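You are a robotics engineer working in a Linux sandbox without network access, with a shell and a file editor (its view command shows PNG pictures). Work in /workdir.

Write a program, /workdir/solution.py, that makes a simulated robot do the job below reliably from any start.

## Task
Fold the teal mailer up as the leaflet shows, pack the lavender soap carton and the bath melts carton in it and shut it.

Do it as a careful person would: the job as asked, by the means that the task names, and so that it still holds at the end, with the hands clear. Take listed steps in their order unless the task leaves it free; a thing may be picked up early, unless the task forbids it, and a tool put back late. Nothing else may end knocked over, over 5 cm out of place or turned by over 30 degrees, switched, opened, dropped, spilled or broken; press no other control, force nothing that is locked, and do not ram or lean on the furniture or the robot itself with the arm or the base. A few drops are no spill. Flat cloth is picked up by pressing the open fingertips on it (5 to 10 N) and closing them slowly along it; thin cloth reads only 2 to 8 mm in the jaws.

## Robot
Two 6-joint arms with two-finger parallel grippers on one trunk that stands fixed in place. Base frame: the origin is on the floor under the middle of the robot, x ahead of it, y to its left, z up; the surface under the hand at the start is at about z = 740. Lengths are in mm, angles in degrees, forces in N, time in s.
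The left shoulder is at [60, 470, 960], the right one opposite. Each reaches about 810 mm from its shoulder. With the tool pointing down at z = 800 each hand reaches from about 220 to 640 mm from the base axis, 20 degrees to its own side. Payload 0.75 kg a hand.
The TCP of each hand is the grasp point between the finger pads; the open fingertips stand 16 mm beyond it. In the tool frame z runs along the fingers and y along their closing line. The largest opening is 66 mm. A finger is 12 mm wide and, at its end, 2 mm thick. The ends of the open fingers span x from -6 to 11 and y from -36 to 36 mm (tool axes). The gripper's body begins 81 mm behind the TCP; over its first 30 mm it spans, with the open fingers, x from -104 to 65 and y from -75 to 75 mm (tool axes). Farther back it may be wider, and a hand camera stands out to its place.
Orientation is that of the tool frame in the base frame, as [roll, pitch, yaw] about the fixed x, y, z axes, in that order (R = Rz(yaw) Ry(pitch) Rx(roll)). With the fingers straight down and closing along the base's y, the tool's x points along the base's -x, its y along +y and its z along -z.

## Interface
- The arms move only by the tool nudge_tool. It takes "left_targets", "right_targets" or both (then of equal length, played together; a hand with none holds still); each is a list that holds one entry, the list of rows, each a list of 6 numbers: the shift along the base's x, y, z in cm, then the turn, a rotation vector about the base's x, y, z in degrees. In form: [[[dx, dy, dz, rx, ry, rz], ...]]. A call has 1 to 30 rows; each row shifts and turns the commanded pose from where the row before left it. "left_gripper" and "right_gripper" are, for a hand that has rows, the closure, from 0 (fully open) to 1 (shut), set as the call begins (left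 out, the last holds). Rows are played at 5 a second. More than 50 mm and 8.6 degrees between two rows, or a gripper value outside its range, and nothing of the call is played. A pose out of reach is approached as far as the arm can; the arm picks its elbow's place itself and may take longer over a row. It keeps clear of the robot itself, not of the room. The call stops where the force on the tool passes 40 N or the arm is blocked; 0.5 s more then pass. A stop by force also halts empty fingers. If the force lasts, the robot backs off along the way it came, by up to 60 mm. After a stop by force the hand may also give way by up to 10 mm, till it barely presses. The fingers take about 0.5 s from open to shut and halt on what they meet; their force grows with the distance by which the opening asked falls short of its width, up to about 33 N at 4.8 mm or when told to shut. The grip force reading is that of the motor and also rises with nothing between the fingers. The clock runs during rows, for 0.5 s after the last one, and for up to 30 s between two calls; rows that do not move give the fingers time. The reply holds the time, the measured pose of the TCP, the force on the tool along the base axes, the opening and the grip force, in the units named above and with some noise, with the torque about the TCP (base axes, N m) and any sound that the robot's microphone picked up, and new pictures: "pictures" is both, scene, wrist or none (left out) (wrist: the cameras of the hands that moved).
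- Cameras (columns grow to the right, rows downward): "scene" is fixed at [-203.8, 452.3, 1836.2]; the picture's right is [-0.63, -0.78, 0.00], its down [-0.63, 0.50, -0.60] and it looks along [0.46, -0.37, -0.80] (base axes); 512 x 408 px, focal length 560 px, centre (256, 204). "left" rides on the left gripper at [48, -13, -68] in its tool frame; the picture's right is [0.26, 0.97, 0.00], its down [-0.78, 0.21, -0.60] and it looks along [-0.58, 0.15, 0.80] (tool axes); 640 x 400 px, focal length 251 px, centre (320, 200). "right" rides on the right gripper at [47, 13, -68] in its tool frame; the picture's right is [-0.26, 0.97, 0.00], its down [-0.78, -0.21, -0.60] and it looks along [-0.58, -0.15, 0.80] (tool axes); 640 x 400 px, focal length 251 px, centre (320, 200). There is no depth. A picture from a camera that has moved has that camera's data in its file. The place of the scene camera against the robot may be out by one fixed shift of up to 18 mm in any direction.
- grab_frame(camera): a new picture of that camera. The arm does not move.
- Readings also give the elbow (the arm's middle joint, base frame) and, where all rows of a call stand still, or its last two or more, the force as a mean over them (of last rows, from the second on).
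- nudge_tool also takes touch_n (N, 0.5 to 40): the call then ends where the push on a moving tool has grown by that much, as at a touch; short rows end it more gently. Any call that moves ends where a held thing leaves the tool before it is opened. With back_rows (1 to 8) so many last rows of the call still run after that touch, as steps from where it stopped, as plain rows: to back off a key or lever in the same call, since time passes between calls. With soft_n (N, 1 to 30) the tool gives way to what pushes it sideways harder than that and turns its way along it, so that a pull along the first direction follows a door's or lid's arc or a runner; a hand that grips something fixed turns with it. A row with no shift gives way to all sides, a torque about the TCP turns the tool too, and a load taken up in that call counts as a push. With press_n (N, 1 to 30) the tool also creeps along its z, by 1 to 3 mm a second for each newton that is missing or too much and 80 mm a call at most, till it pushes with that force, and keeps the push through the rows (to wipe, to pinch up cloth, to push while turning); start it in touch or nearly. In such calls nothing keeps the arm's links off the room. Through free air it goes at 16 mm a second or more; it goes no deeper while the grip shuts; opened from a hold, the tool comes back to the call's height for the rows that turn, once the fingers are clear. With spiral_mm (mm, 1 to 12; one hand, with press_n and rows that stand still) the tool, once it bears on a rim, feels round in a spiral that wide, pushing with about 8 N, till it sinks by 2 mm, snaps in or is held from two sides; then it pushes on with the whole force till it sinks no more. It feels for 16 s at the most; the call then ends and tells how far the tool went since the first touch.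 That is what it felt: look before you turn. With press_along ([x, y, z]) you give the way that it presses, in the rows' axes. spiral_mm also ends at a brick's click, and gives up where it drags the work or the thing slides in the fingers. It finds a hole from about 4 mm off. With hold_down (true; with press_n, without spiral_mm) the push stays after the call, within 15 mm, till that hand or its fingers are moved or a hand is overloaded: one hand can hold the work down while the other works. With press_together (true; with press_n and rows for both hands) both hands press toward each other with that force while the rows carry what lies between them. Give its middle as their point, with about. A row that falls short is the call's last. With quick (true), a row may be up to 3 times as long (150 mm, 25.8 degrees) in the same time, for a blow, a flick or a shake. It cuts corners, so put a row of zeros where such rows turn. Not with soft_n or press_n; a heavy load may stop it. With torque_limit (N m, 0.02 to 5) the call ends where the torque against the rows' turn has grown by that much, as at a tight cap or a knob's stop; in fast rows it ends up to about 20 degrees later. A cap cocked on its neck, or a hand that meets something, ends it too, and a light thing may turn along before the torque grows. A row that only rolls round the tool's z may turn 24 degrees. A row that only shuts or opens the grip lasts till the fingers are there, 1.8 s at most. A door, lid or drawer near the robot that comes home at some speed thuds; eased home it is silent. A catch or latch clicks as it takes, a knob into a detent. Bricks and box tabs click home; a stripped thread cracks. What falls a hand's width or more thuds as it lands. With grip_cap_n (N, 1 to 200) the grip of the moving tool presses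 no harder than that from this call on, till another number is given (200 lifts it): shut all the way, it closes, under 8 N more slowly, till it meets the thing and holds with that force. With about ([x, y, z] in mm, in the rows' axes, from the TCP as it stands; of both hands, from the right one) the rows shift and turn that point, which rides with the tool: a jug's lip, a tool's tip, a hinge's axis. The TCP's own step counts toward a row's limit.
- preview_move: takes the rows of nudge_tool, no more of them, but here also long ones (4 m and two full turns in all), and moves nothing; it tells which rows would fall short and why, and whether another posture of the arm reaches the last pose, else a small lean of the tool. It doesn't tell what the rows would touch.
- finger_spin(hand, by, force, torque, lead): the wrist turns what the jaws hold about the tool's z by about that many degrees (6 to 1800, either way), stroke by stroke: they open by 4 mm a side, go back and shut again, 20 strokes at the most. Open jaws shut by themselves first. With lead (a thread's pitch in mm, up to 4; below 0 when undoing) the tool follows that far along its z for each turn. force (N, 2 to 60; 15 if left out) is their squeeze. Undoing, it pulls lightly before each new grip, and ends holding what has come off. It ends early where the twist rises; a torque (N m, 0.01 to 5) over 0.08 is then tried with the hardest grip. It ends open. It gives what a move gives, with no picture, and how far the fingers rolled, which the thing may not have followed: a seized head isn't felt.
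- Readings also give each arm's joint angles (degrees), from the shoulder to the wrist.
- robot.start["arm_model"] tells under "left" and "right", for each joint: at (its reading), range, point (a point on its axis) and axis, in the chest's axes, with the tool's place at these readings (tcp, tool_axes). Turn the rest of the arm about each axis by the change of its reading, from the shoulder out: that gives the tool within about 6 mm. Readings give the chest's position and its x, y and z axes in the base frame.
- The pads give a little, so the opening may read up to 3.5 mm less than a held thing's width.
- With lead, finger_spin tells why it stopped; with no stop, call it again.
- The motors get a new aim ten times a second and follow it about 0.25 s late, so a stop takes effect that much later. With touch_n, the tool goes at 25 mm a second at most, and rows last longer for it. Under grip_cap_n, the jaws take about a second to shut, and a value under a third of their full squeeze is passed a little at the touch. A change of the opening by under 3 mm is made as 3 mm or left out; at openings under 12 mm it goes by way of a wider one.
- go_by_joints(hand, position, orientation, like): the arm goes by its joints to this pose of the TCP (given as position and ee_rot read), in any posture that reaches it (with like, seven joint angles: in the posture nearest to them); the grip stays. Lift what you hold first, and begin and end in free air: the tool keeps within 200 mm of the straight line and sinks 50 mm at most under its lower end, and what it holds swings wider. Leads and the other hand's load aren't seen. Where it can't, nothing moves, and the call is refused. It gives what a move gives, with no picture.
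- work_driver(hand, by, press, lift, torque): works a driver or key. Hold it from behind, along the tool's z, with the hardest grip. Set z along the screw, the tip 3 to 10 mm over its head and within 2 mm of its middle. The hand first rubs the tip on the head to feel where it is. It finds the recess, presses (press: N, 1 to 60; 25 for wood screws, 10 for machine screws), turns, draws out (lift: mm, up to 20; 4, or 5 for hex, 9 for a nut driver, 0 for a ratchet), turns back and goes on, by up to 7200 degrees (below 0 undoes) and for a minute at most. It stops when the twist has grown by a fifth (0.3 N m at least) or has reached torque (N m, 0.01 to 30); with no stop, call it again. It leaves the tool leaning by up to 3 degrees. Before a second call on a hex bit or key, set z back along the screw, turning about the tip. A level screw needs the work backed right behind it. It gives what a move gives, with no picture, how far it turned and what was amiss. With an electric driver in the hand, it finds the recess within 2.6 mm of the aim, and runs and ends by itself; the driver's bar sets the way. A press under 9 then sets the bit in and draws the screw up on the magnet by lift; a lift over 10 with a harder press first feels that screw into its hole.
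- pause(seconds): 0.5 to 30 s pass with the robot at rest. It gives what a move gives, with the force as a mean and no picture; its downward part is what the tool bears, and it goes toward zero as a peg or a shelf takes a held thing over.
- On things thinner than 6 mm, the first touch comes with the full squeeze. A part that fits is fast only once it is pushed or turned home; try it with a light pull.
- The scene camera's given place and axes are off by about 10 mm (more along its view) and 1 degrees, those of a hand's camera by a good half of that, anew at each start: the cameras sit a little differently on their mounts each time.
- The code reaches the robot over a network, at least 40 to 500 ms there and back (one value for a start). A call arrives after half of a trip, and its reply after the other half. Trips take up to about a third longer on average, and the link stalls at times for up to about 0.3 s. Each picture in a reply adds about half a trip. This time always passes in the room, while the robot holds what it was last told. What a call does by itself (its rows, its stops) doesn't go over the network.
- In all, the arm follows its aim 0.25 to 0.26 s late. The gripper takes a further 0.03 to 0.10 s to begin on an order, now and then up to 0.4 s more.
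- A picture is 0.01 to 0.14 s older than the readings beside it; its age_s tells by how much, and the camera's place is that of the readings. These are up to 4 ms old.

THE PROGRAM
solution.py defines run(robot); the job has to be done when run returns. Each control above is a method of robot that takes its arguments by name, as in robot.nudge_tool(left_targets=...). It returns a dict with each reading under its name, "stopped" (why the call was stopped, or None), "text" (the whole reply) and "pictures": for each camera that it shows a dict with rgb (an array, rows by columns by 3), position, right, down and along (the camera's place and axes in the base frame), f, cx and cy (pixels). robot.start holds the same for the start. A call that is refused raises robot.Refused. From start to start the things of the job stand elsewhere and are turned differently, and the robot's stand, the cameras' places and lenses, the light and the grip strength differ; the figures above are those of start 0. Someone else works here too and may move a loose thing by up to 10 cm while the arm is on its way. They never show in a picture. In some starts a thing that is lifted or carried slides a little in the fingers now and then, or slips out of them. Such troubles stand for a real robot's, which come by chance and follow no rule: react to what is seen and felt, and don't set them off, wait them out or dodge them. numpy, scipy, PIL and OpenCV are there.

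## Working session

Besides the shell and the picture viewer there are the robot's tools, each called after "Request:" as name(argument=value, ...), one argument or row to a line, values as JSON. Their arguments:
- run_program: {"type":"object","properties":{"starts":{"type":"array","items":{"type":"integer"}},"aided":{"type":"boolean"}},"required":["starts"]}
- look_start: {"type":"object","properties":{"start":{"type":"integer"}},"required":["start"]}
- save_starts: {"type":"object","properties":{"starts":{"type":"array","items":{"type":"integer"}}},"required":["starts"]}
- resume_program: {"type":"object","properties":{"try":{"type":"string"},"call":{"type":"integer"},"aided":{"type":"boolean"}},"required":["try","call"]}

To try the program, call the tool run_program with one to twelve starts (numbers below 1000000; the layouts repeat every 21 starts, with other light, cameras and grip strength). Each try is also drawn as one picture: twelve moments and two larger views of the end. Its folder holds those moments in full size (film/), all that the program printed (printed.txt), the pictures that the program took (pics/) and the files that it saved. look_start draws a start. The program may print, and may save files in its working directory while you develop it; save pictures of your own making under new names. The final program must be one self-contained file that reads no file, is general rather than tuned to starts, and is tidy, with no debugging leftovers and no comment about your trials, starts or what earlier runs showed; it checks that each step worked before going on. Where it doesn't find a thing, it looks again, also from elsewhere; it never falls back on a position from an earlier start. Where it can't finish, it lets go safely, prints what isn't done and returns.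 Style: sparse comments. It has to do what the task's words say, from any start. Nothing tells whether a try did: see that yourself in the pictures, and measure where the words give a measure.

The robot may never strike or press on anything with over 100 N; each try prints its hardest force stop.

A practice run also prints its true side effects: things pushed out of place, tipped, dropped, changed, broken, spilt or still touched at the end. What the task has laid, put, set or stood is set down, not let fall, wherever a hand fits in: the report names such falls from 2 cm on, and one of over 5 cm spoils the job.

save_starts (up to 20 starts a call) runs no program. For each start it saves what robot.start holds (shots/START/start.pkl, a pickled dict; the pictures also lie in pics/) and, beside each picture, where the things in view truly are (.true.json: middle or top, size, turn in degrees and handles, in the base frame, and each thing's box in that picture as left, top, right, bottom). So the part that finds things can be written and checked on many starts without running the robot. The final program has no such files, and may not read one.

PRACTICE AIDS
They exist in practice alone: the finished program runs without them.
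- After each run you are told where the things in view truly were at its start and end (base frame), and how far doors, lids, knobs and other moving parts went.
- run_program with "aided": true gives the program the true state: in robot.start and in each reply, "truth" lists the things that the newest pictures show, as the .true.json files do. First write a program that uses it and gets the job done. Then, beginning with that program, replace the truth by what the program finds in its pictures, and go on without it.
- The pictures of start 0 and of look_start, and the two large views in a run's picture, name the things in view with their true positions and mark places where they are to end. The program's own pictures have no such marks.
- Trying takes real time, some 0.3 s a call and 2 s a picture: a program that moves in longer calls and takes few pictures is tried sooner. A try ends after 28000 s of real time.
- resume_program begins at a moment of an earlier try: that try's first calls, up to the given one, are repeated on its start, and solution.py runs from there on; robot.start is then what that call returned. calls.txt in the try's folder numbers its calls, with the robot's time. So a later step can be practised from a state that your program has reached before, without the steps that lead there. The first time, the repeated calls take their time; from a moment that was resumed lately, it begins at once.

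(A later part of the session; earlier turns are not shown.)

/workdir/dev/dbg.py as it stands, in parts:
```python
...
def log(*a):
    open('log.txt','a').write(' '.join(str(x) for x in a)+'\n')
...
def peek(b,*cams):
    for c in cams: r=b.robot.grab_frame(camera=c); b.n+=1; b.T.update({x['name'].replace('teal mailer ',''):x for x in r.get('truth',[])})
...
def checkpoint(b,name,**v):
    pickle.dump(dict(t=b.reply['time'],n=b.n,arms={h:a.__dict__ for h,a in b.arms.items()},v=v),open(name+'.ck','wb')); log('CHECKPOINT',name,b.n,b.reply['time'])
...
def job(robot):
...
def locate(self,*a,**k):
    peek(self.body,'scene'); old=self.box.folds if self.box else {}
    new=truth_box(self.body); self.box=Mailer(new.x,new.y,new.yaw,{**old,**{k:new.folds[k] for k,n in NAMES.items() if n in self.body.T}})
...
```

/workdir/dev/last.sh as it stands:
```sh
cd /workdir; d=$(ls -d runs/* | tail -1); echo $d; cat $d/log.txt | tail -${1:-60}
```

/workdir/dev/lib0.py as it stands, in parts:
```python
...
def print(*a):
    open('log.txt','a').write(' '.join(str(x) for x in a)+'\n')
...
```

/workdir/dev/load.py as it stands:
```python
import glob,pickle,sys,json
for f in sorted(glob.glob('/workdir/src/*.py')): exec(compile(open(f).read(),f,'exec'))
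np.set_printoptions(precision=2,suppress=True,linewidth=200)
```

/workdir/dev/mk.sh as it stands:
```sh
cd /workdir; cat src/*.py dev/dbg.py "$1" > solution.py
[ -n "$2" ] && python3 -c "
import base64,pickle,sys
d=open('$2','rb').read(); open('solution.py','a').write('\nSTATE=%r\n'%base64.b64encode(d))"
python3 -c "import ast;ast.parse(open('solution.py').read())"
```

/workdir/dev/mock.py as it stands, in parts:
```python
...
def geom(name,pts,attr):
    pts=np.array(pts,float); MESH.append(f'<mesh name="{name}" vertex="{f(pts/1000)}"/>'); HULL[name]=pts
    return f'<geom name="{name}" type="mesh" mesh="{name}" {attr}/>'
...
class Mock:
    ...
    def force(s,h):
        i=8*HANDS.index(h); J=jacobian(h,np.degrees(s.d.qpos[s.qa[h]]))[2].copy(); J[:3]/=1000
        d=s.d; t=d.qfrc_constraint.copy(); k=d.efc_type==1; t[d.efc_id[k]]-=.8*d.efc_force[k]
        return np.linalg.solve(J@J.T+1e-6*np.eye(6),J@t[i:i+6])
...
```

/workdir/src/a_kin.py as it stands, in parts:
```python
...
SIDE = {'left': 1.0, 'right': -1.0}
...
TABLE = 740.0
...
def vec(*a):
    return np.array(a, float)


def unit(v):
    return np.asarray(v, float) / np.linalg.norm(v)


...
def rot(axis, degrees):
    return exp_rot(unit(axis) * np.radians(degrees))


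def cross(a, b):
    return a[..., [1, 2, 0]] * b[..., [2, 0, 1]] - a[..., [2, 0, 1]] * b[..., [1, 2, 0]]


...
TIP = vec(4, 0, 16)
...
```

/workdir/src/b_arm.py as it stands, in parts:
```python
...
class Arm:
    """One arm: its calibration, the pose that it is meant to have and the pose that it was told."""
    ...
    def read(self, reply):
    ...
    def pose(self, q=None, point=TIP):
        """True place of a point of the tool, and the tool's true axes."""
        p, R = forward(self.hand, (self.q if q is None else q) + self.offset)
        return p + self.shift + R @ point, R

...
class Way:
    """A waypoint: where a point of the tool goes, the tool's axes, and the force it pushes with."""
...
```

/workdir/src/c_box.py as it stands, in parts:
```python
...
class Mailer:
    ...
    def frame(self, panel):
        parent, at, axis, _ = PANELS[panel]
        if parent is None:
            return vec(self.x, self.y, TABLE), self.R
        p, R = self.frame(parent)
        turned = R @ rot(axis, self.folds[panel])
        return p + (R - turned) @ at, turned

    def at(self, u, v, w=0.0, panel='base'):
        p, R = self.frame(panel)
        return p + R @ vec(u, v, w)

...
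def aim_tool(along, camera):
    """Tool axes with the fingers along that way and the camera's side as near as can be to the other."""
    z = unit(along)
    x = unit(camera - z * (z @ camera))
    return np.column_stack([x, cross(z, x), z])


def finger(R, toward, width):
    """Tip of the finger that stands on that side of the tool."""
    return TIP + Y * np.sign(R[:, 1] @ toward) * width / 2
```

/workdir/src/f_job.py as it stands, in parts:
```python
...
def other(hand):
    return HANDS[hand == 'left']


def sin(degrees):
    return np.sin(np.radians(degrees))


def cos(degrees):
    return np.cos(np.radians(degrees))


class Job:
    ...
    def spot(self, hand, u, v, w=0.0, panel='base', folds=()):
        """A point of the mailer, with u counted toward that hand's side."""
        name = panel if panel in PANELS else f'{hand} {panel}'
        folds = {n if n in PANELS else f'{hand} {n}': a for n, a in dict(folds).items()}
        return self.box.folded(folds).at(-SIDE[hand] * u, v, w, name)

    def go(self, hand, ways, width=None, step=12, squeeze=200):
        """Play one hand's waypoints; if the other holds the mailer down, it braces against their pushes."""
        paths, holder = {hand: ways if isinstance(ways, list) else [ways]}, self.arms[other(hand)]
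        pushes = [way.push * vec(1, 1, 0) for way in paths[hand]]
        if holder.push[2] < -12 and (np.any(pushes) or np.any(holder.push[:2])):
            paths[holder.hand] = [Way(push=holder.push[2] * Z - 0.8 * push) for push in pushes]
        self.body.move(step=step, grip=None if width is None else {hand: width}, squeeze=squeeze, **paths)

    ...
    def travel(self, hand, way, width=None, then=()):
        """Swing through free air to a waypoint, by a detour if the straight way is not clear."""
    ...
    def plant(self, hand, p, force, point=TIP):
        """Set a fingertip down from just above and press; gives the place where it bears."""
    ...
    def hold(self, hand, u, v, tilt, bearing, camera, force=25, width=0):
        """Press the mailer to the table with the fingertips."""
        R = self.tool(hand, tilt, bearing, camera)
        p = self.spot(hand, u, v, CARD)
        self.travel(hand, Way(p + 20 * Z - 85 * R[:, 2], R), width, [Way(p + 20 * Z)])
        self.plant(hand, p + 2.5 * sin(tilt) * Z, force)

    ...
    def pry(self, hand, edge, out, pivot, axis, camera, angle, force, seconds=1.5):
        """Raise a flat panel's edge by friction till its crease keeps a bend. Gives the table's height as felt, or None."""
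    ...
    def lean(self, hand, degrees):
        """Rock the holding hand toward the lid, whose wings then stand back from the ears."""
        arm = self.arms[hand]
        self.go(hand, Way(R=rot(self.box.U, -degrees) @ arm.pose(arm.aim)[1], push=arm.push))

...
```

```bash
cd /workdir; cat > dev/mv.py <<'E'
import sys
exec(open('/workdir/dev/load.py').read())
np.set_printoptions(precision=1,suppress=True)
CAL15={'left':([-0.3,-0.1,0.1,1.4,-1.2,-0.2],[-2.8,1.5,-0.7]),'right':([0.9,-0.1,0,-2.9,-0.7,2.1],[-2.9,2.7,-0.3])}
L=pickle.load(open(sys.argv[1]+'/moves.pkl','rb')); h=sys.argv[2]; a=Arm(h); a.offset,a.shift=map(np.array,CAL15[h])
pt=vec(*eval(sys.argv[5])) if len(sys.argv)>5 else TIP
for i,m in enumerate(L):
    if int(sys.argv[3])<=i<=int(sys.argv[4]) and m[h]['moved']:
        m=m[h]; print(i,'at',a.pose(m['q'],pt)[0],'aim',a.pose(m['aim'],pt)[0],'push',m['push'],'F',m['F'],'q',m['q'].round().astype(int))
E
python3 dev/mv.py runs/038_start15 right 55 75 "4,12,16"; echo;  python3 dev/mv.py runs/037_start15 right 52 75 "4,12,16"
```

```text
58 at [ 341.4 -119.1  788.4] aim [ 342.9 -118.5  790.4] push [0. 0. 0.] F [0.4 0.2 0.5] q [ 55  27 106 -12  41 150]
59 at [ 341.3 -119.2  751.3] aim [ 342.9 -118.5  752.4] push [0. 0. 0.] F [0.2 0.8 1.6] q [ 55  32 107 -14  35 153]
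60 at [ 342.9 -117.5  752.4] aim [ 342.9 -118.5  752.4] push [0. 0. 0.] F [-0.4 -1.7  0.7] q [ 56  32 106 -15  36 153]
61 at [ 344.  -115.2  746.4] aim [ 342.9 -118.5  745.4] push [ 0.  0. -5.] F [ 0.  -1.2  5.6] q [ 56  33 106 -16  35 154]
62 at [ 348.6 -114.5  746.5] aim [ 348.8 -118.   746.3] push [ 9.3  2.2 -1.5] F [-11.6  -4.3  -0.4] q [ 55  33 105 -15  35 153]
63 at [ 379.9 -122.7  770.8] aim [ 362.3 -116.8  771.9] push [ 8.2  2.2 -4.5] F [-3.7 -2.   0.8] q [ 41  45  75  15  76 122]
64 at [ 333.6 -119.1  788.7] aim [ 335.  -119.2  790.9] push [0. 0. 0.] F [2.2 1.9 0. ] q [ 56  26 107 -13  41 152]
65 at [ 321.6 -129.   800.5] aim [ 321.4 -130.4  800. ] push [0. 0. 0.] F [-2.1 -2.1 -0.1] q [ 52  26 103   3  52 136]
66 at [ 332.2 -110.7  758.4] aim [ 332.7 -112.4  758.4] push [0. 0. 0.] F [-1.  -2.3  0.9] q [ 67  33 115 -74  38  36]
67 at [ 331.7 -112.6  756.7] aim [ 332.7 -112.4  758.4] push [0. 0. 0.] F [ 1.   2.9 -2.1] q [ 67  33 115 -75  38  37]
68 at [ 332.8 -111.6  758.8] aim [ 332.7 -112.4  758.4] push [0. 0. 0.] F [-0.5 -0.3 -2.7] q [ 67  33 115 -75  38  36]
69 at [ 357.1 -111.5  759.9] aim [ 353.6 -110.2  758.4] push [1.5 0.2 0. ] F [-1.6 -1.   1.4] q [ 64  34 112 -74  37  34]
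70 at [ 364.4 -109.2  781.7] aim [ 359.5 -109.6  776.5] push [1.7 0.2 2.5] F [-0.5 -0.1 -2.6] q [ 63  31 112 -71  37  28]
71 at [ 382.3 -109.2  794.6] aim [ 374.9 -108.   789.5] push [2.9 0.3 2. ] F [-0.4  0.5 -2.6] q [ 61  30 109 -68  37  23]
72 at [ 399.8 -109.2  802.4] aim [ 390.5 -106.3  797. ] push [4.3 0.5 1.2] F [-1.1 -0.4 -1.4] q [ 59  30 107 -67  37  19]
73 at [ 417.6 -109.8  803.4] aim [ 407.7 -104.5  799.1] push [ 4.9  0.5 -0.7] F [-1.5 -1.9  0.6] q [ 56  31 105 -66  36  16]
74 at [ 346.  -139.3  844.3] aim [ 345.6 -139.2  844.1] push [0. 0. 0.] F [ 1.2  2.1 -1.2] q [ 63  17 119 -63  40  18]

57 at [339.8 -72.8 790.5] aim [338.9 -71.6 790.4] push [0. 0. 0.] F [ 0.4 -0.5  1.2] q [ 60  33  94 -13  49 162]
58 at [338.5 -72.6 751.4] aim [338.9 -71.6 752.4] push [0. 0. 0.] F [0.9 0.5 1.4] q [ 60  38  95 -14  44 163]
59 at [338.7 -72.6 746. ] aim [338.8 -71.6 745.4] push [ 0.  0. -5.] F [-0.4 -0.6  9.4] q [ 60  38  95 -14  43 164]
60 at [345.5 -72.3 746.6] aim [344.9 -72.  746. ] push [ 9.6  0.9 -1.5] F [-11.7  -4.7   3. ] q [ 59  39  94 -14  43 163]
61 at [393.5 -88.9 772.1] aim [368.1 -73.2 777.3] push [ 7.5  1.  -5.9] F [-5.  -3.7  1.9] q [ 39  59  51  25  94 130]
62 at [332.  -71.7 799.7] aim [331.5 -71.3 801. ] push [0. 0. 0.] F [ 2.   3.5 -2. ] q [ 60  31  95 -12  50 162]
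```

```bash
cd /workdir; cat > dev/e30.py <<'E'
def main(robot):
    j,b=job(robot); hand='right'; self=j
    self.hold(other(hand), 27, -4, 27, -18, 90, 28); self.locate()
    box, side = self.box, -SIDE[hand] * self.box.U
    import mujoco
    step=mujoco.mj_step; cnt=[0]; ft=np.zeros(6)
    def st(m,d,n):
        step(m,d,n); cnt[0]+=1
        if cnt[0]%8: return
        B=d.body('front'); R=B.xmat.reshape(3,3); F=np.zeros(3); P=[]
        for c in range(d.ncon):
            g=[m.geom(x).name for x in d.contact[c].geom]
            if 'front' in g and any(x[:2]=='r_' for x in g):
                mujoco.mj_contactForce(m,d,c,ft); f=d.contact[c].frame.reshape(3,3).T@ft[:3]*(1 if g[1]=='front' else -1); F+=R.T@f; P.append(R.T@(d.contact[c].pos-B.xpos)*1000)
        if P: log(f'{d.time:.2f}',np.degrees(d.joint('front').qpos).round(1),F,np.mean(P,0),len(P),(d.body('base').xpos*1000))
    mujoco.mj_step=st
    floor = self.pry(hand, self.spot(hand, 70, -119), -box.V, box.at(0, -56.3), -box.U, -side, 40, 9.5, 3)
E
sh dev/mk.sh dev/e30.py; python3 dev/mock.py "x=436,y=-37,yaw=-85,stiff=1.0,folds={'back':80}" | cut -c1-200
```

```text
23.52 [0.3] [-1.3  8.2  0.1] [ 70.6 -62.7  -1.3] 2 [436.  -37.1 741.3]
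23.68 [0.3] [-1.4  7.7  0.1] [ 70.6 -62.7  -1.3] 2 [436.  -37.1 741.3]
23.84 [0.3] [-1.6 10.3  0.1] [ 70.5 -62.6  -1.3] 2 [436.  -37.1 741.3]
24.00 [0.3] [-1.6  9.9  0.1] [ 70.5 -62.7  -1.2] 2 [436.  -37.1 741.3]
24.16 [0.3] [-1.9 10.1  0.1] [ 70.5 -62.6  -1.2] 2 [436.  -37.1 741.3]
24.32 [0.4] [-2.  10.2  0.1] [ 70.4 -62.6  -1.2] 2 [436.  -37.1 741.3]
24.48 [0.4] [-2.  10.2  0.1] [ 70.4 -62.6  -1.2] 2 [436.  -37.1 741.3]
24.64 [0.4] [-2.  10.1  0.2] [ 70.3 -62.6  -1.2] 2 [436.  -37.1 741.3]
24.80 [1.6] [-1.7  9.6  0.7] [ 70.3 -62.7  -1.2] 2 [436.1 -37.1 741.3]
24.96 [3.1] [-0.9 10.1  1.2] [ 70.2 -62.6  -1.2] 2 [436.1 -37.1 741.3]
25.12 [5.5] [-0.7  9.   2. ] [ 65.2 -62.6  -1.1] 1 [436.1 -37.1 741.3]
25.28 [8.] [-0.4  8.6  2.7] [ 65.1 -62.6  -1. ] 1 [436.1 -37.1 741.3]
25.44 [10.6] [-0.3  8.4  3.2] [ 65.1 -62.6  -0.9] 1 [436.2 -37.1 741.3]
25.60 [13.5] [-0.3  8.4  3.2] [ 65.1 -62.6  -0.8] 1 [436.2 -37.1 741.3]
25.76 [16.5] [-1.1  8.5  3.1] [ 65.  -62.6  -0.6] 1 [436.2 -37.1 741.3]
25.92 [19.6] [-0.3  8.5  3.2] [ 65.  -62.6  -0.5] 1 [436.3 -37.1 741.3]
26.08 [22.6] [-1.5  8.7  3.1] [ 64.9 -62.6  -0.4] 1 [436.3 -37.1 741.3]
26.24 [25.6] [-2.   8.8  3.1] [ 64.9 -62.6  -0.2] 1 [436.3 -37.  741.3]
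26.40 [28.7] [-2.6  8.9  3.1] [ 64.8 -62.6  -0.1] 1 [436.3 -37.  741.3]
26.56 [31.9] [-4.6  9.2  3.1] [ 64.7 -62.6   0. ] 1 [436.4 -37.  741.2]
26.72 [34.7] [-4.8  9.2  3.1] [ 64.7 -62.6   0.2] 1 [436.5 -37.1 741.2]
26.88 [36.] [6.2 7.4 3.3] [ 64.6 -62.6   0.3] 1 [436.6 -37.1 741.2]
27.04 [36.3] [-2.9  8.8  3.1] [ 64.5 -62.6   0.4] 1 [436.6 -37.1 741.2]
27.20 [36.4] [6.5 7.1 3.2] [ 64.5 -62.6   0.5] 1 [436.7 -37.1 741.2]
27.36 [36.4] [-3.3  9.   2.9] [ 64.4 -62.6   0.7] 1 [436.8 -37.1 741.2]
27.52 [36.5] [-5.3  9.4  2.8] [ 64.3 -62.6   0.8] 1 [436.9 -37.2 741.2]
27.68 [36.5] [6.8 7.5 3. ] [ 64.3 -62.6   0.9] 1 [436.9 -37.2 741.2]
27.84 [36.4] [-3.9  9.4  2.8] [ 64.2 -62.6   1. ] 1 [437.  -37.2 741.2]
28.00 [36.4] [-3.2  9.4  2.7] [ 64.1 -62.6   1.1] 1 [437.1 -37.2 741.2]
28.16 [36.3] [7.  7.2 2.8] [ 64.  -62.6   1.3] 1 [437.1 -37.3 741.2]
#14 30s pried 14.7 floor 0.4 r:e18,-8,-2 F-3,-3,1 | 437,-37 -83.7  BW=79 FW=16 r_tipm~table:17 r_tipm~front:11
  {'left': array([  50.,   49.,   77.,   16.,   29., -135.]), 'right': array([ 58.,  26., 107., -16.,  40., 155.])} real 7s
```

```bash
cd /workdir; cat > dev/e30.py <<'E'
def pry2(self,hand,edge,out,pivot,axis,camera,angles,force,down=5,tilt=13,follow=.85,pre=1.5):
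    arm, holder, width = self.arms[hand], self.arms[other(hand)], 24
    R = aim_tool(-cos(tilt) * Z - sin(tilt) * out, camera)
    point, along = finger(R, out, width), np.cross(Z, out)
    push = force * (along * np.clip(unit(holder.pose()[0] - edge) @ along, -0.15, 0.15) - out)
    self.travel(hand, Way(edge + 5 * out + 25 * Z, R, point=point), width)
    at = self.plant(hand, edge + 5 * out, 5, point)
    floor = Z * (at - edge)[2]
    def sh(t): log('  ',t,(arm.pose(point=point)[0]-edge)@np.array([out,along,Z]).T,'F',arm.force@np.array([out,along,Z]).T,'FW',self.body.T.get('front wall',{}).get('now'),self.body.T.get('teal mailer',{}).get('centre'))
    sh('plant')
    self.go(hand, [Way(edge + floor - out, push=push - down * Z, point=point)]); sh('met')
    self.go(hand, Way(push=push - pre * Z, point=point)); sh('pre')
    met = arm.pose(point=point)[0]
    edge, pivot = edge + out * ((met - edge) @ out), pivot * vec(1, 1, 0) + TABLE * Z
    for a in angles:
        self.go(hand, Way(floor + pivot + rot(axis, a) @ (edge - pivot), rot(axis, follow * a) @ R, rot(axis, 0.7 * a) @ push, point), step=7)
        peek(self.body,'scene'); sh(a)
    self.go(hand, Way(edge+12*out+22*Z, R, point=point), step=16)
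def main(robot):
    j,b=job(robot); hand='right'; self=j
    self.hold(other(hand), 27, -4, 27, -18, 90, 28); self.lean('left',5); self.locate(); checkpoint(b,'held')
    for u,k in ((70,{}),(60,dict(down=9,pre=5)),(78,dict(tilt=22)),(65,dict(down=3,pre=0))):
        log(u,k); self.locate(); box, side = self.box, -SIDE[hand] * self.box.U
        pry2(self,hand, self.spot(hand, u, -119), -box.V, box.at(0, -56.3), -box.U, -side, (4,9), 9.5, **k)
E
sh dev/mk.sh dev/e30.py; python3 dev/mock.py "x=436,y=-37,yaw=-85,stiff=1.0,folds={'back':80}" | cut -c1-200 | head -8;  sh dev/mk.sh dev/e30.py runs/038_start15/p2.ck
```

```text
CHECKPOINT held 9 16.0
70 {}
   plant [ 5.  -0.3  0.4] F [ 0.7  1.  11.3] FW 0.34874807276223435 [np.float64(435.9679989720253), np.float64(-37.01092374209386), np.float64(741.3311972793987)]
   met [-0.5  0.1  0.5] F [13.1  5.   7.1] FW 0.3089896557988802 [np.float64(435.9516540265698), np.float64(-37.05589646733801), np.float64(741.3255449132891)]
   pre [-0.7  0.   0.6] F [11.9  3.7  0.6] FW 0.3203211216820605 [np.float64(436.0381665993452), np.float64(-37.04820473912622), np.float64(741.3235487981772)]
   4 [-0.3  0.   3.8] F [11.5  3.6  0.6] FW 3.1583052670528713 [np.float64(436.1684780080862), np.float64(-37.039856780987094), np.float64(741.3113413231828)]
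   9 [-0.9  0.1  8.4] F [11.2  3.2 -0.1] FW 7.079046494916158 [np.float64(436.2741925785501), np.float64(-37.05635752767611), np.float64(741.3106187784648)]
60 {'down': 9, 'pre': 5}
```

Request:
resume_program(
  try="038_start15",
  call=106,
  aided=true,
)

```text
start 15: the program ran to its end; ended at 255 s after 38 calls; force stops 0; side effects: gift box is still touched; picture: runs/039_start15/film.png
truly, at the start (base frame, mm): teal mailer middle [348.0, 19.0, 741.0], turned -96.0 degrees; lavender soap carton middle [535.0, 204.0, 749.0], turned 55.0 degrees; teal mailer inside top [352.0, 19.0, 743.0], turned -96.0 degrees; bath melts carton middle [442.0, -269.0, 749.0], turned -25.0 degrees; teal mailer right inner wall middle [327.0, -174.0, 741.0], turned to 0.0 degrees (shut 90.0, open 0.0); teal mailer right wall top middle [330.0, -140.0, 741.0], turned to 0.0 degrees (shut 90.0, open 0.0); teal mailer right outer wall middle [334.0, -105.0, 741.0], turned to -0.0 degrees (shut 90.0, open 0.0); teal mailer right front ear middle [249.0, -86.0, 741.0], turned to -0.0 degrees (shut 90.0, open 0.0); teal mailer right back ear middle [422.0, -105.0, 741.0], turned to 0.0 degrees (shut 90.0, open 0.0); teal mailer front wall middle [261.0, 29.0, 741.0], turned to 0.0 degrees (shut 90.0, open 0.0); teal mailer right lid wing middle [510.0, -105.0, 741.0], turned to 0.0 degrees (shut 90.0, open 0.0); teal mailer back wall middle [436.0, 9.0, 741.0], turned to -0.0 degrees (shut 90.0, open 0.0); teal mailer lid middle [521.0, 0.0, 741.0], turned to -0.0 degrees (shut 90.0, open 0.0); teal mailer left front ear middle [275.0, 143.0, 741.0], turned to -0.0 degrees (shut 90.0, open 0.0); teal mailer left outer wall middle [362.0, 143.0,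 741.0], turned to -0.0 degrees (shut 90.0, open 0.0)
truly, at the end (base frame, mm): teal mailer middle [437.0, -38.0, 741.0], turned -84.0 degrees; lavender soap carton middle [304.0, 429.0, 749.0], turned 90.0 degrees; teal mailer inside top [441.0, -37.0, 743.0], turned -84.0 degrees; bath melts carton middle [299.0, -430.0, 749.0], turned -90.0 degrees; teal mailer right front ear middle [362.0, -160.0, 742.0], turned to 0.0 degrees (shut 90.0, open 0.0); teal mailer back wall middle [500.0, -31.0, 773.0], turned to 78.9 degrees (shut 90.0, open 0.0); teal mailer front wall middle [350.0, -46.0, 742.0], turned to 0.4 degrees (shut 90.0, open 0.0); teal mailer left outer wall middle [425.0, 87.0, 742.0], turned to 0.1 degrees (shut 90.0, open 0.0); teal mailer left back ear middle [492.0, 83.0, 770.0], turned to -8.1 degrees (shut 90.0, open 0.0); teal mailer left front ear middle [340.0, 68.0, 742.0], turned to 1.2 degrees (shut 90.0, open 0.0); teal mailer left wall top middle [422.0, 122.0, 742.0], turned to -0.0 degrees (shut 90.0, open 0.0); teal mailer right outer wall middle [449.0, -162.0, 742.0], turned to 0.0 degrees (shut 90.0, open 0.0); teal mailer lid middle [516.0, -30.0, 857.0], turned to 0.3 degrees (shut 90.0, open 0.0); teal mailer right wall top middle [453.0, -197.0, 742.0], turned to -0.0 degrees (shut 90.0, open 0.0); teal mailer left lid wing middle [506.0, 75.0, 858.0], turned to -0.0 degrees (shut 90.0, open 0.0); teal mailer left inner wall middle [418.0, 156.0, 742.0], turned to 0.0 degrees (shut 90.0, open 0.0)
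truly, parts that move: teal mailer right inner wall turns from 90 (shut) to 0 (open) degrees: 0 at the start, -0.1 to 0.1 on the way, 0 at the end; teal mailer right wall top turns from 90 (shut) to 0 (open) degrees: 0 at the start, -0.1 to 0 on the way, -0 at the end; teal mailer right outer wall turns from 90 (shut) to 0 (open) degrees: -0 at the start, -0 to 0.1 on the way, 0 at the end; teal mailer right front ear turns from 90 (shut) to 0 (open) degrees: -0 at the start, -0 to -0 on the way, 0 at the end; teal mailer right back ear turns from 90 (shut) to 0 (open) degrees: 0 at the start, -21.4 to 0 on the way, -8.1 at the end; teal mailer front wall turns from 90 (shut) to 0 (open) degrees: 0 at the start, 0 to 7 on the way, 0.4 at the end; teal mailer right lid wing turns from 90 (shut) to 0 (open) degrees: 0 at the start, 0 to 5.7 on the way, 0.6 at the end; teal mailer back wall turns from 90 (shut) to 0 (open) degrees: -0 at the start, -0 to 145.6 on the way, 78.9 at the end
```

```bash
cd /workdir; sh dev/last.sh 120 | cut -c1-170
```

```text
runs/039_start15
   ! 0 taken
CHECKPOINT held 117 224.9
70 {}
   plant [ 3.2 -2.5  0.8] F [0.1 1.1 3.8] FW 0.0 [437.0, -38.0, 741.0]
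   met [-0.6 -3.3  1.3] F [11.5  3.5  5.6] FW -0.0 [437.0, -38.0, 741.0]
   pre [-1.  -3.6  1.5] F [10.9  2.6  0.2] FW 0.0 [437.0, -38.0, 741.0]
   4 [ 0.5 -3.1  4.6] F [12.3  3.1  0.4] FW 3.2 [437.0, -38.0, 741.0]
   9 [ 0.  -3.3  9. ] F [11.2  3.  -0.2] FW 7.0 [437.0, -38.0, 741.0]
60 {'down': 9, 'pre': 5}
   plant [ 3.8 -1.4  0.7] F [-0.2  0.2 11.3] FW 0.1 [437.0, -38.0, 741.0]
   met [ 1.9 -1.6  1. ] F [13.9  5.9 14.1] FW 0.1 [437.0, -38.0, 741.0]
   pre [-1.1 -1.7  1.1] F [10.9  3.5  4.6] FW 0.1 [437.0, -38.0, 741.0]
   4 [-0.2 -2.1  4.7] F [11.7  3.3 -0.2] FW 3.2 [437.0, -38.0, 741.0]
   9 [-0.  -2.2  7.9] F [10.4  3.   0.5] FW 6.6 [437.0, -38.0, 741.0]
78 {'tilt': 22}
EXC Failed('the right arm cannot reach [ 322. -129.  753.] (4, [ 58.  29. 113. -34.  30. 171.])') main:884 pry2:867 plant:461 go:419 move:777 move:246 plan:239
```

```bash
cd /workdir && ls && ls src dev && wc -l src/* && cat src/a_kin.py src/b_arm.py
```

```text
dev
pics
runs
shots
solution.py
src
start0
tmp
dev:
dbg.py
e10.py
e11.py
e12.py
e13.py
e14.py
e15.py
e16.py
e17.py
e18.py
e19.py
e2.py
e20.py
e21.py
e22.py
e23.py
e24.py
e25.py
e26.py
e27.py
e28.py
e29.py
e3.py
e30.py
e4.py
e5.py
e6.py
e7.py
e8.py
e9.py
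flatfit.py
kin.py
last.sh
lib0.py
load.py
mk.sh
mk2.sh
mock.py
mont.py
mv.py

src:
a_kin.py
b_arm.py
c_box.py
f_job.py
  112 src/a_kin.py
  179 src/b_arm.py
   83 src/c_box.py
  383 src/f_job.py
  757 total
import re

import cv2
import numpy as np
from scipy.ndimage import map_coordinates
from scipy.spatial.transform import Rotation

HANDS = ('left', 'right')
SIDE = {'left': 1.0, 'right': -1.0}
X, Y, Z = np.eye(3)
TABLE = 740.0


class Failed(Exception):
    """A step cannot be done."""


def vec(*a):
    return np.array(a, float)


def unit(v):
    return np.asarray(v, float) / np.linalg.norm(v)


def exp_rot(w):
    a = np.sqrt(w[0] ** 2 + w[1] ** 2 + w[2] ** 2)
    if a < 1e-12:
        return np.eye(3)
    k = np.array([[0, -w[2], w[1]], [w[2], 0, -w[0]], [-w[1], w[0], 0]]) / a
    return np.eye(3) + np.sin(a) * k + (1 - np.cos(a)) * k @ k


def log_rot(R):
    w = vec(R[2, 1] - R[1, 2], R[0, 2] - R[2, 0], R[1, 0] - R[0, 1]) / 2
    s, c = np.sqrt(w @ w), (np.trace(R) - 1) / 2
    if c < -0.9:
        return Rotation.from_matrix(R).as_rotvec()
    return w * np.arctan2(s, c) / s if s > 1e-12 else w


def rot(axis, degrees):
    return exp_rot(unit(axis) * np.radians(degrees))


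def cross(a, b):
    return a[..., [1, 2, 0]] * b[..., [2, 0, 1]] - a[..., [2, 0, 1]] * b[..., [1, 2, 0]]


def wrap(degrees):
    return (degrees + 180) % 360 - 180


# ---------------------------------------------------------------- arm model

Q_LOW = vec(-175, -104, 2, -175, -105, -175)
Q_HIGH = vec(175, 70, 178, 175, 126, 175)
LINKS = np.array([[0, 0, 48.05], [59.55, 0, 300], [200, 0, 0], [100, 0, 0], [104.74, 0, 0], [95, 0, 0]])
FLANGE = np.array([[0, 0, 1], [0, 1, 0], [-1, 0, 0.0]])
MASSES = ((1, 0.8, (20, 0, 220)), (2, 0.79, (105, 0, 0)), (3, 0.32, (51, 0, 0)),
          (4, 0.41, (47, 0, 10)), (5, 0.75, (15, 0, 10)))
TIP = vec(4, 0, 16)


def chain(hand, q):
    """TCP, tool axes, and each joint's point, axis and link frame."""
    s = SIDE[hand]
    p, R = vec(60, 470 * s, 911.95), np.eye(3)
    points, axes, frames = [], [], []
    for k, sign, a, link in zip((2, 1, 1, 0, 1, 0), (-s, 1, 1, -s, 1, -s), np.radians(q - vec(0, 0, 90, 0, 0, 0)), LINKS):
        points.append(p)
        axes.append(R[:, k] * sign)
        i, j, M = (k + 1) % 3, (k + 2) % 3, np.eye(3)
        M[i, i] = M[j, j] = np.cos(a)
        M[j, i] = np.sin(sign * a)
        M[i, j] = -M[j, i]
        R = R @ M
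        p = p + R @ link
        frames.append(R)
    return p, R @ FLANGE, np.array(points), np.array(axes), frames


def forward(hand, q):
    return chain(hand, q)[:2]


def jacobian(hand, q, point=(0, 0, 0)):
    p, R, points, axes, _ = chain(hand, q)
    return p, R, np.vstack([cross(axes, p + R @ point - points).T, axes.T])


def inverse(hand, p, R, q, margin=0.0, steps=40):
    """Joint angles nearest to q that give the pose, and the error left (mm)."""
    weight = vec(1, 1, 1, 150, 150, 150)
    for _ in range(steps):
        p0, R0, J = jacobian(hand, q)
        e = np.r_[p - p0, log_rot(R @ R0.T)] * weight
        if np.abs(e).max() < 0.02:
            break
        J = J * weight[:, None]
        d = np.degrees(np.linalg.solve(J.T @ J + 20 * np.eye(6), J.T @ e))
        q = np.clip(q + d * min(1, 20 / np.abs(d).max()), Q_LOW + margin, Q_HIGH - margin)
    return q, np.abs(e).max()


def weight_torque(hand, q):
    _, _, points, axes, frames = chain(hand, q)
    torque = np.zeros(6)
    for j, mass, centre in MASSES:
        lever = points[j] + frames[j] @ centre - points[:j + 1]
        torque[:j + 1] += np.sum(axes[:j + 1] * cross(lever, -9.81e-3 * mass * Z), 1)
    return torque


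# ---------------------------------------------------------------- motion

STIFFNESS = vec(1.38, 4.4, 5.1, 0.85, 1.3, 0.4)
SAG = vec(0, 0.11, 0.12, 0, 0.1, 0)
PLAY = vec(0.26, 0.15, 0.36, 0.11, 0.11, 0.28)
PLAY_LOADED = vec(0, 0.05, 0.03, 0, 0, 0)


class Arm:
    """One arm: its calibration, the pose that it is meant to have and the pose that it was told."""

    def __init__(self, hand):
        self.hand, self.side = hand, SIDE[hand]
        self.offset, self.shift, self.mount = np.zeros(6), np.zeros(3), np.zeros(6)
        self.bias, self.slack, self.push = np.zeros(6), np.zeros(6), np.zeros(3)
        self.q = self.aim = self.told = None
        self.point = TIP

    def read(self, reply):
        h = self.hand
        q = np.delete(np.array(reply[h + '_joint angles'], float), 2)
        p, R = np.array(reply[h + '_position']), Rotation.from_euler('xyz', reply[h + '_ee_rot'], degrees=True).as_matrix()
        self.q = q + np.clip(inverse(h, p, R, q, steps=2)[0] - q, -0.07, 0.07)
        self.read_pose = p, R
        self.force = np.array(reply.get(h + '_mean force', reply[h + '_force']))
        self.width = reply[h + '_gripper_width']

    def pose(self, q=None, point=TIP):
        """True place of a point of the tool, and the tool's true axes."""
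        p, R = forward(self.hand, (self.q if q is None else q) + self.offset)
        return p + self.shift + R @ point, R

    def solve(self, p, R, q, point=TIP, margin=2.0):
        q, error = inverse(self.hand, p - self.shift - R @ point, R, q + self.offset, margin)
        return q - self.offset, error

    def posture(self, way):
        """Joint angles for a waypoint, with the wrist bent down."""
        best = None
        for roll in (0, 110, -110):
            q, error = self.solve(way.p, way.R, vec(45, 10, 100, 0, 60, roll), way.point)
            cost = 100 * error + 1000 * (q[4] < 8) + abs(q[3]) + abs(q[5]) / 2
            if error < 3 and (best is None or cost < best[0]):
                best = cost, q
        if best is None:
            raise Failed(f'the {self.hand} arm cannot reach {way.p.round()}')
        return best[1]

    def balls(self, q):
        """Centres and radii of balls that cover the hand and the forearm."""
        p, R, joints, _, _ = chain(self.hand, q + self.offset)
        w = self.width / 2
        hand = np.array([(4, s * y, z, r) for s in (-1, 1) for y, z, r in (
            (w, 8, 8), (w + 6, -15, 16), (w + 12, -45, 26), (25, -93, 34), (55, -93, 30))]
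            + [(44, -13 * self.side, -93, 28), (-50, 0, -110, 32), (-80, 0, -110, 32), (0, 0, -140, 40)])
        forearm = [joints[5], joints[4], joints[3], (joints[2] + joints[3]) / 2]
        return np.vstack([p + hand[:, :3] @ R.T, forearm]) + self.shift, np.r_[hand[:, 3], [42] * 4]

    def torque(self, q, push):
        return jacobian(self.hand, q, self.point)[2][:3].T @ push / 1000

    def command(self, q, push):
        """The pose to ask for so that the joints come to q, pushing with that force."""
        load, torque = weight_torque(self.hand, q), self.torque(q, push)
        q = q + self.bias - SAG * load + self.slack * (PLAY + PLAY_LOADED * np.abs(load - torque)) + torque / STIFFNESS
        return forward(self.hand, np.clip(q, Q_LOW + 0.5, Q_HIGH - 0.5))


class Way:
    """A waypoint: where a point of the tool goes, the tool's axes, and the force it pushes with."""

    def __init__(self, p=None, R=None, push=(0, 0, 0), point=TIP, q=None):
        self.p, self.R, self.push, self.point, self.q = p, R, np.array(push, float), np.array(point, float), q


class Body:
    def __init__(self, robot):
        self.robot = robot
        self.arms = {h: Arm(h) for h in HANDS}
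        self.pictures, self.heard = {}, []
        self.take(robot.start)
        for arm in self.arms.values():
            arm.aim, arm.told = arm.q, arm.read_pose

    def take(self, reply):
        self.reply = reply
        for arm in self.arms.values():
            arm.read(reply)
        return reply

    def sync(self, hand, q):
        """Go to these joint angles by an absolute order, so that the commanded pose is known."""
        arm = self.arms[hand]
        arm.slack, arm.push = np.sign(q - arm.q), np.zeros(3)
        p, R = arm.command(q, arm.push)
        self.take(self.robot.go_by_joints(hand=hand, position=p.tolist(), like=np.insert(q, 2, 0).tolist(),
                                          orientation=Rotation.from_matrix(R).as_euler('xyz', degrees=True).tolist()))
        arm.aim, arm.told = q, (p, R)

    def plan(self, paths, step, turn):
        """Joint angles and pushes, row by row, along each hand's waypoints."""
        rows = {h: [(self.arms[h].aim, self.arms[h].push)] for h in paths}
        for i in range(max(map(len, paths.values()))):
            legs, n = {}, 1
            for h, path in paths.items():
                q0, push0 = rows[h][-1]
                way = path[i] if i < len(path) else Way(push=push0)
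                p0, R0 = self.arms[h].pose(q0, way.point)
                p1, R1 = self.arms[h].pose(way.q, way.point) if way.q is not None else (way.p, way.R)
                d = np.zeros(3) if p1 is None else p1 - p0
                w = np.zeros(3) if R1 is None else log_rot(R1 @ R0.T)
                legs[h] = way, q0, push0, p0, R0, d, w
                n = max(n, np.linalg.norm(d) / step, np.degrees(np.linalg.norm(w)) / turn, np.linalg.norm(way.push - push0) / 3)
                if way.q is not None:
                    n = max(n, np.abs(way.q - q0).max() / turn, np.abs(way.q - q0)[:3].sum() * 9 / step)
            n = int(np.ceil(n - 1e-6))
            for h, (way, q0, push0, p0, R0, d, w) in legs.items():
                for t in np.arange(1, n + 1) / n:
                    last = rows[h][-1][0]
                    if way.q is not None:
                        q = q0 + (way.q - q0) * t
                    else:
                        q, error = self.arms[h].solve(p0 + d * t, exp_rot(w * t) @ R0, last, way.point)
                        if error > 3 or q[4] < 6 or np.abs(q - last).max() > 25:
                            raise Failed(f'the {h} arm cannot reach {np.round(p0 + d * t)} ({error:.0f}, {q.round()})')
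                    rows[h].append((q, push0 + (way.push - push0) * t))
        return rows

    def move(self, step=12, turn=5, grip=None, squeeze=200, **paths):
        """Play the waypoints of one hand or both together."""
        paths = {h: p if isinstance(p, list) else [p] for h, p in paths.items()}
        plan, arms, poses = self.plan(paths, step, turn), [self.arms[h] for h in paths], []
        for k in range(1, len(plan[arms[0].hand])):
            poses.append([])
            for arm in arms:
                (q0, push0), (q, push) = plan[arm.hand][k - 1:k + 1]
                arm.point = paths[arm.hand][-1].point
                arm.slack = np.clip(arm.slack + (q - q0 + 0.3 * arm.torque(q, push - push0) / STIFFNESS) / 0.12, -1, 1)
                poses[-1].append(arm.command(q, push))
        while poses:
            rows, done, told = [], [], [arm.told for arm in arms]
            for k, pose in enumerate(poses):
                legs = np.array([np.r_[(p - p0) / 10, np.degrees(log_rot(R @ R0.T))] for (p, R), (p0, R0) in zip(pose, told)])
                n = int(max(np.linalg.norm(legs[:, :3], axis=1).max() / 4.8, np.linalg.norm(legs[:, 3:], axis=1).max() / 8.4)) + 1
                if len(rows) + n > 30:
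                    break
                rows, done, told = rows + [legs / n] * n, done + [k] * n, pose
            order = {arm.hand + '_targets': [np.array(rows)[:, i].tolist()] for i, arm in enumerate(arms)}
            if grip:
                order.update({h + '_gripper': float(np.clip(1 - w / 66, 0, 1)) for h, w in grip.items()}, grip_cap_n=squeeze)
            stopped = self.take(self.robot.nudge_tool(**order))['stopped']
            for arm, pose in zip(arms, told):
                arm.told = arm.read_pose if stopped else pose
            if not stopped:
                poses = poses[done[-1] + 1:]
            elif 'left the tool' in stopped:
                poses = poses[done[int(re.search(r'row (\d+)', stopped)[1]) - 1]:]
            else:
                for arm in arms:
                    arm.aim, arm.push, arm.slack = arm.q, np.zeros(3), np.zeros(6)
                raise Failed(stopped)
        for arm in arms:
            arm.aim, arm.push = plan[arm.hand][-1]

    def settle(self, *hands, within=1.0, tries=3):
        """In free air: take out what the soft joints leave between aim and place."""
        for _ in range(tries):
            off = [h for h in hands if np.linalg.norm(self.arms[h].pose()[0] - self.arms[h].pose(self.arms[h].aim)[0]) > within]
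            if not off:
                return
            for h in off:
                arm = self.arms[h]
                error = arm.aim - arm.q
                turned = (error * arm.slack < 0) & (np.abs(error) > 0.08)
                arm.slack = np.where(turned, np.sign(error), arm.slack)
                arm.bias = np.clip(arm.bias + 0.8 * error, -2, 2)
            self.move(**{h: Way() for h in off})
```

```bash
cd /workdir && cat src/c_box.py
```

```text
# ---------------------------------------------------------------- the mailer
# Box frame: u to the right, v toward the lid, w up from the table. Outlines are those of the flat blank.

CARD = 2.8


def both(half):
    return half + [(-u, v) for u, v in half[::-1] if u]


def blank():
    """Each panel's parent, a point and the axis of its crease, and its outline."""
    panels = {
        'base': (None, (0, 0), X, both([(93.2, -56.3), (93.2, 56.3)])),
        'front': ('base', (0, -56.3), -X, both([(0, -109), (7.5, -112), (11, -119), (91, -119), (91, -56.3)])),
        'back': ('base', (0, 56.3), X, both([(91, 56.3), (91, 119.5)])),
        'lid': ('back', (0, 119.5), X, both([(82.2, 119.5), (82.2, 229.3)])),
        'tuck': ('lid', (0, 229.3), X, both([(77, 229.3), (76.5, 265), (75, 273), (71, 279), (65, 283.3), (57, 285)]))}
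    ear = [(90, 59.5), (139, 59.5), (142, 62.5), (142, 101.8), (118, 115.2), (90, 117.5)]
    wing = [(82.2, 122.5), (91, 124.2), (100, 128), (108, 133.5), (116, 141), (128, 156), (136, 170), (136, 203), (82.2, 223)]
    for hand in HANDS:
        s = -SIDE[hand]
        for name, parent, crease, outline in (
                ('outer', 'base', 93.2, [(93.2, -57.3), (156.3, -57.3), (156.3, 57.3), (93.2, 57.3)]),
                ('top', hand + ' outer', 156.3, [(156.3, -53.2), (163.2, -53.2), (163.2, 53.2), (156.3, 53.2)]),
                ('inner', hand + ' top', 163.2, [(163.2, -53), (225, -50), (225, 50), (163.2, 53)]),
                ('front ear', 'front', 90, [(u, -v) for u, v in ear[::-1]]),
                ('back ear', 'back', 90, ear),
                ('wing', 'lid', 82.2, wing)):
            panels[f'{hand} {name}'] = parent, (s * crease, 0), -s * Y, [(s * u, v) for u, v in outline[::int(s)]]
    return {n: (parent, vec(*at, CARD / 2), axis, np.array(outline, float)) for n, (parent, at, axis, outline) in panels.items()}


PANELS = blank()


class Mailer:
    """Where the mailer lies and how far each crease is folded."""

    def __init__(self, x, y, yaw, folds=()):
        self.x, self.y, self.yaw = x, y, yaw
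        self.folds = {**dict.fromkeys(PANELS, 0.0), **dict(folds)}
        self.R = rot(Z, yaw)
        self.U, self.V = self.R[:, 0], self.R[:, 1]

    def folded(self, folds):
        return Mailer(self.x, self.y, self.yaw, {**self.folds, **folds})

    def frame(self, panel):
        parent, at, axis, _ = PANELS[panel]
        if parent is None:
            return vec(self.x, self.y, TABLE), self.R
        p, R = self.frame(parent)
        turned = R @ rot(axis, self.folds[panel])
        return p + (R - turned) @ at, turned

    def at(self, u, v, w=0.0, panel='base'):
        p, R = self.frame(panel)
        return p + R @ vec(u, v, w)

    def distance(self, points):
        """How far each point is from the nearest panel."""
        nearest = np.full(len(points), np.inf)
        for name, (_, _, _, outline) in PANELS.items():
            p, R = self.frame(name)
            local = (points - p) @ R
            beside = np.maximum(np.maximum(outline.min(0) - local[:, :2], local[:, :2] - outline.max(0)), 0)
            nearest = np.minimum(nearest, np.sqrt((beside ** 2).sum(1) + local[:, 2] ** 2))
        return nearest


def aim_tool(along, camera):
    """Tool axes with the fingers along that way and the camera's side as near as can be to the other."""
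    z = unit(along)
    x = unit(camera - z * (z @ camera))
    return np.column_stack([x, cross(z, x), z])


def finger(R, toward, width):
    """Tip of the finger that stands on that side of the tool."""
    return TIP + Y * np.sign(R[:, 1] @ toward) * width / 2
```

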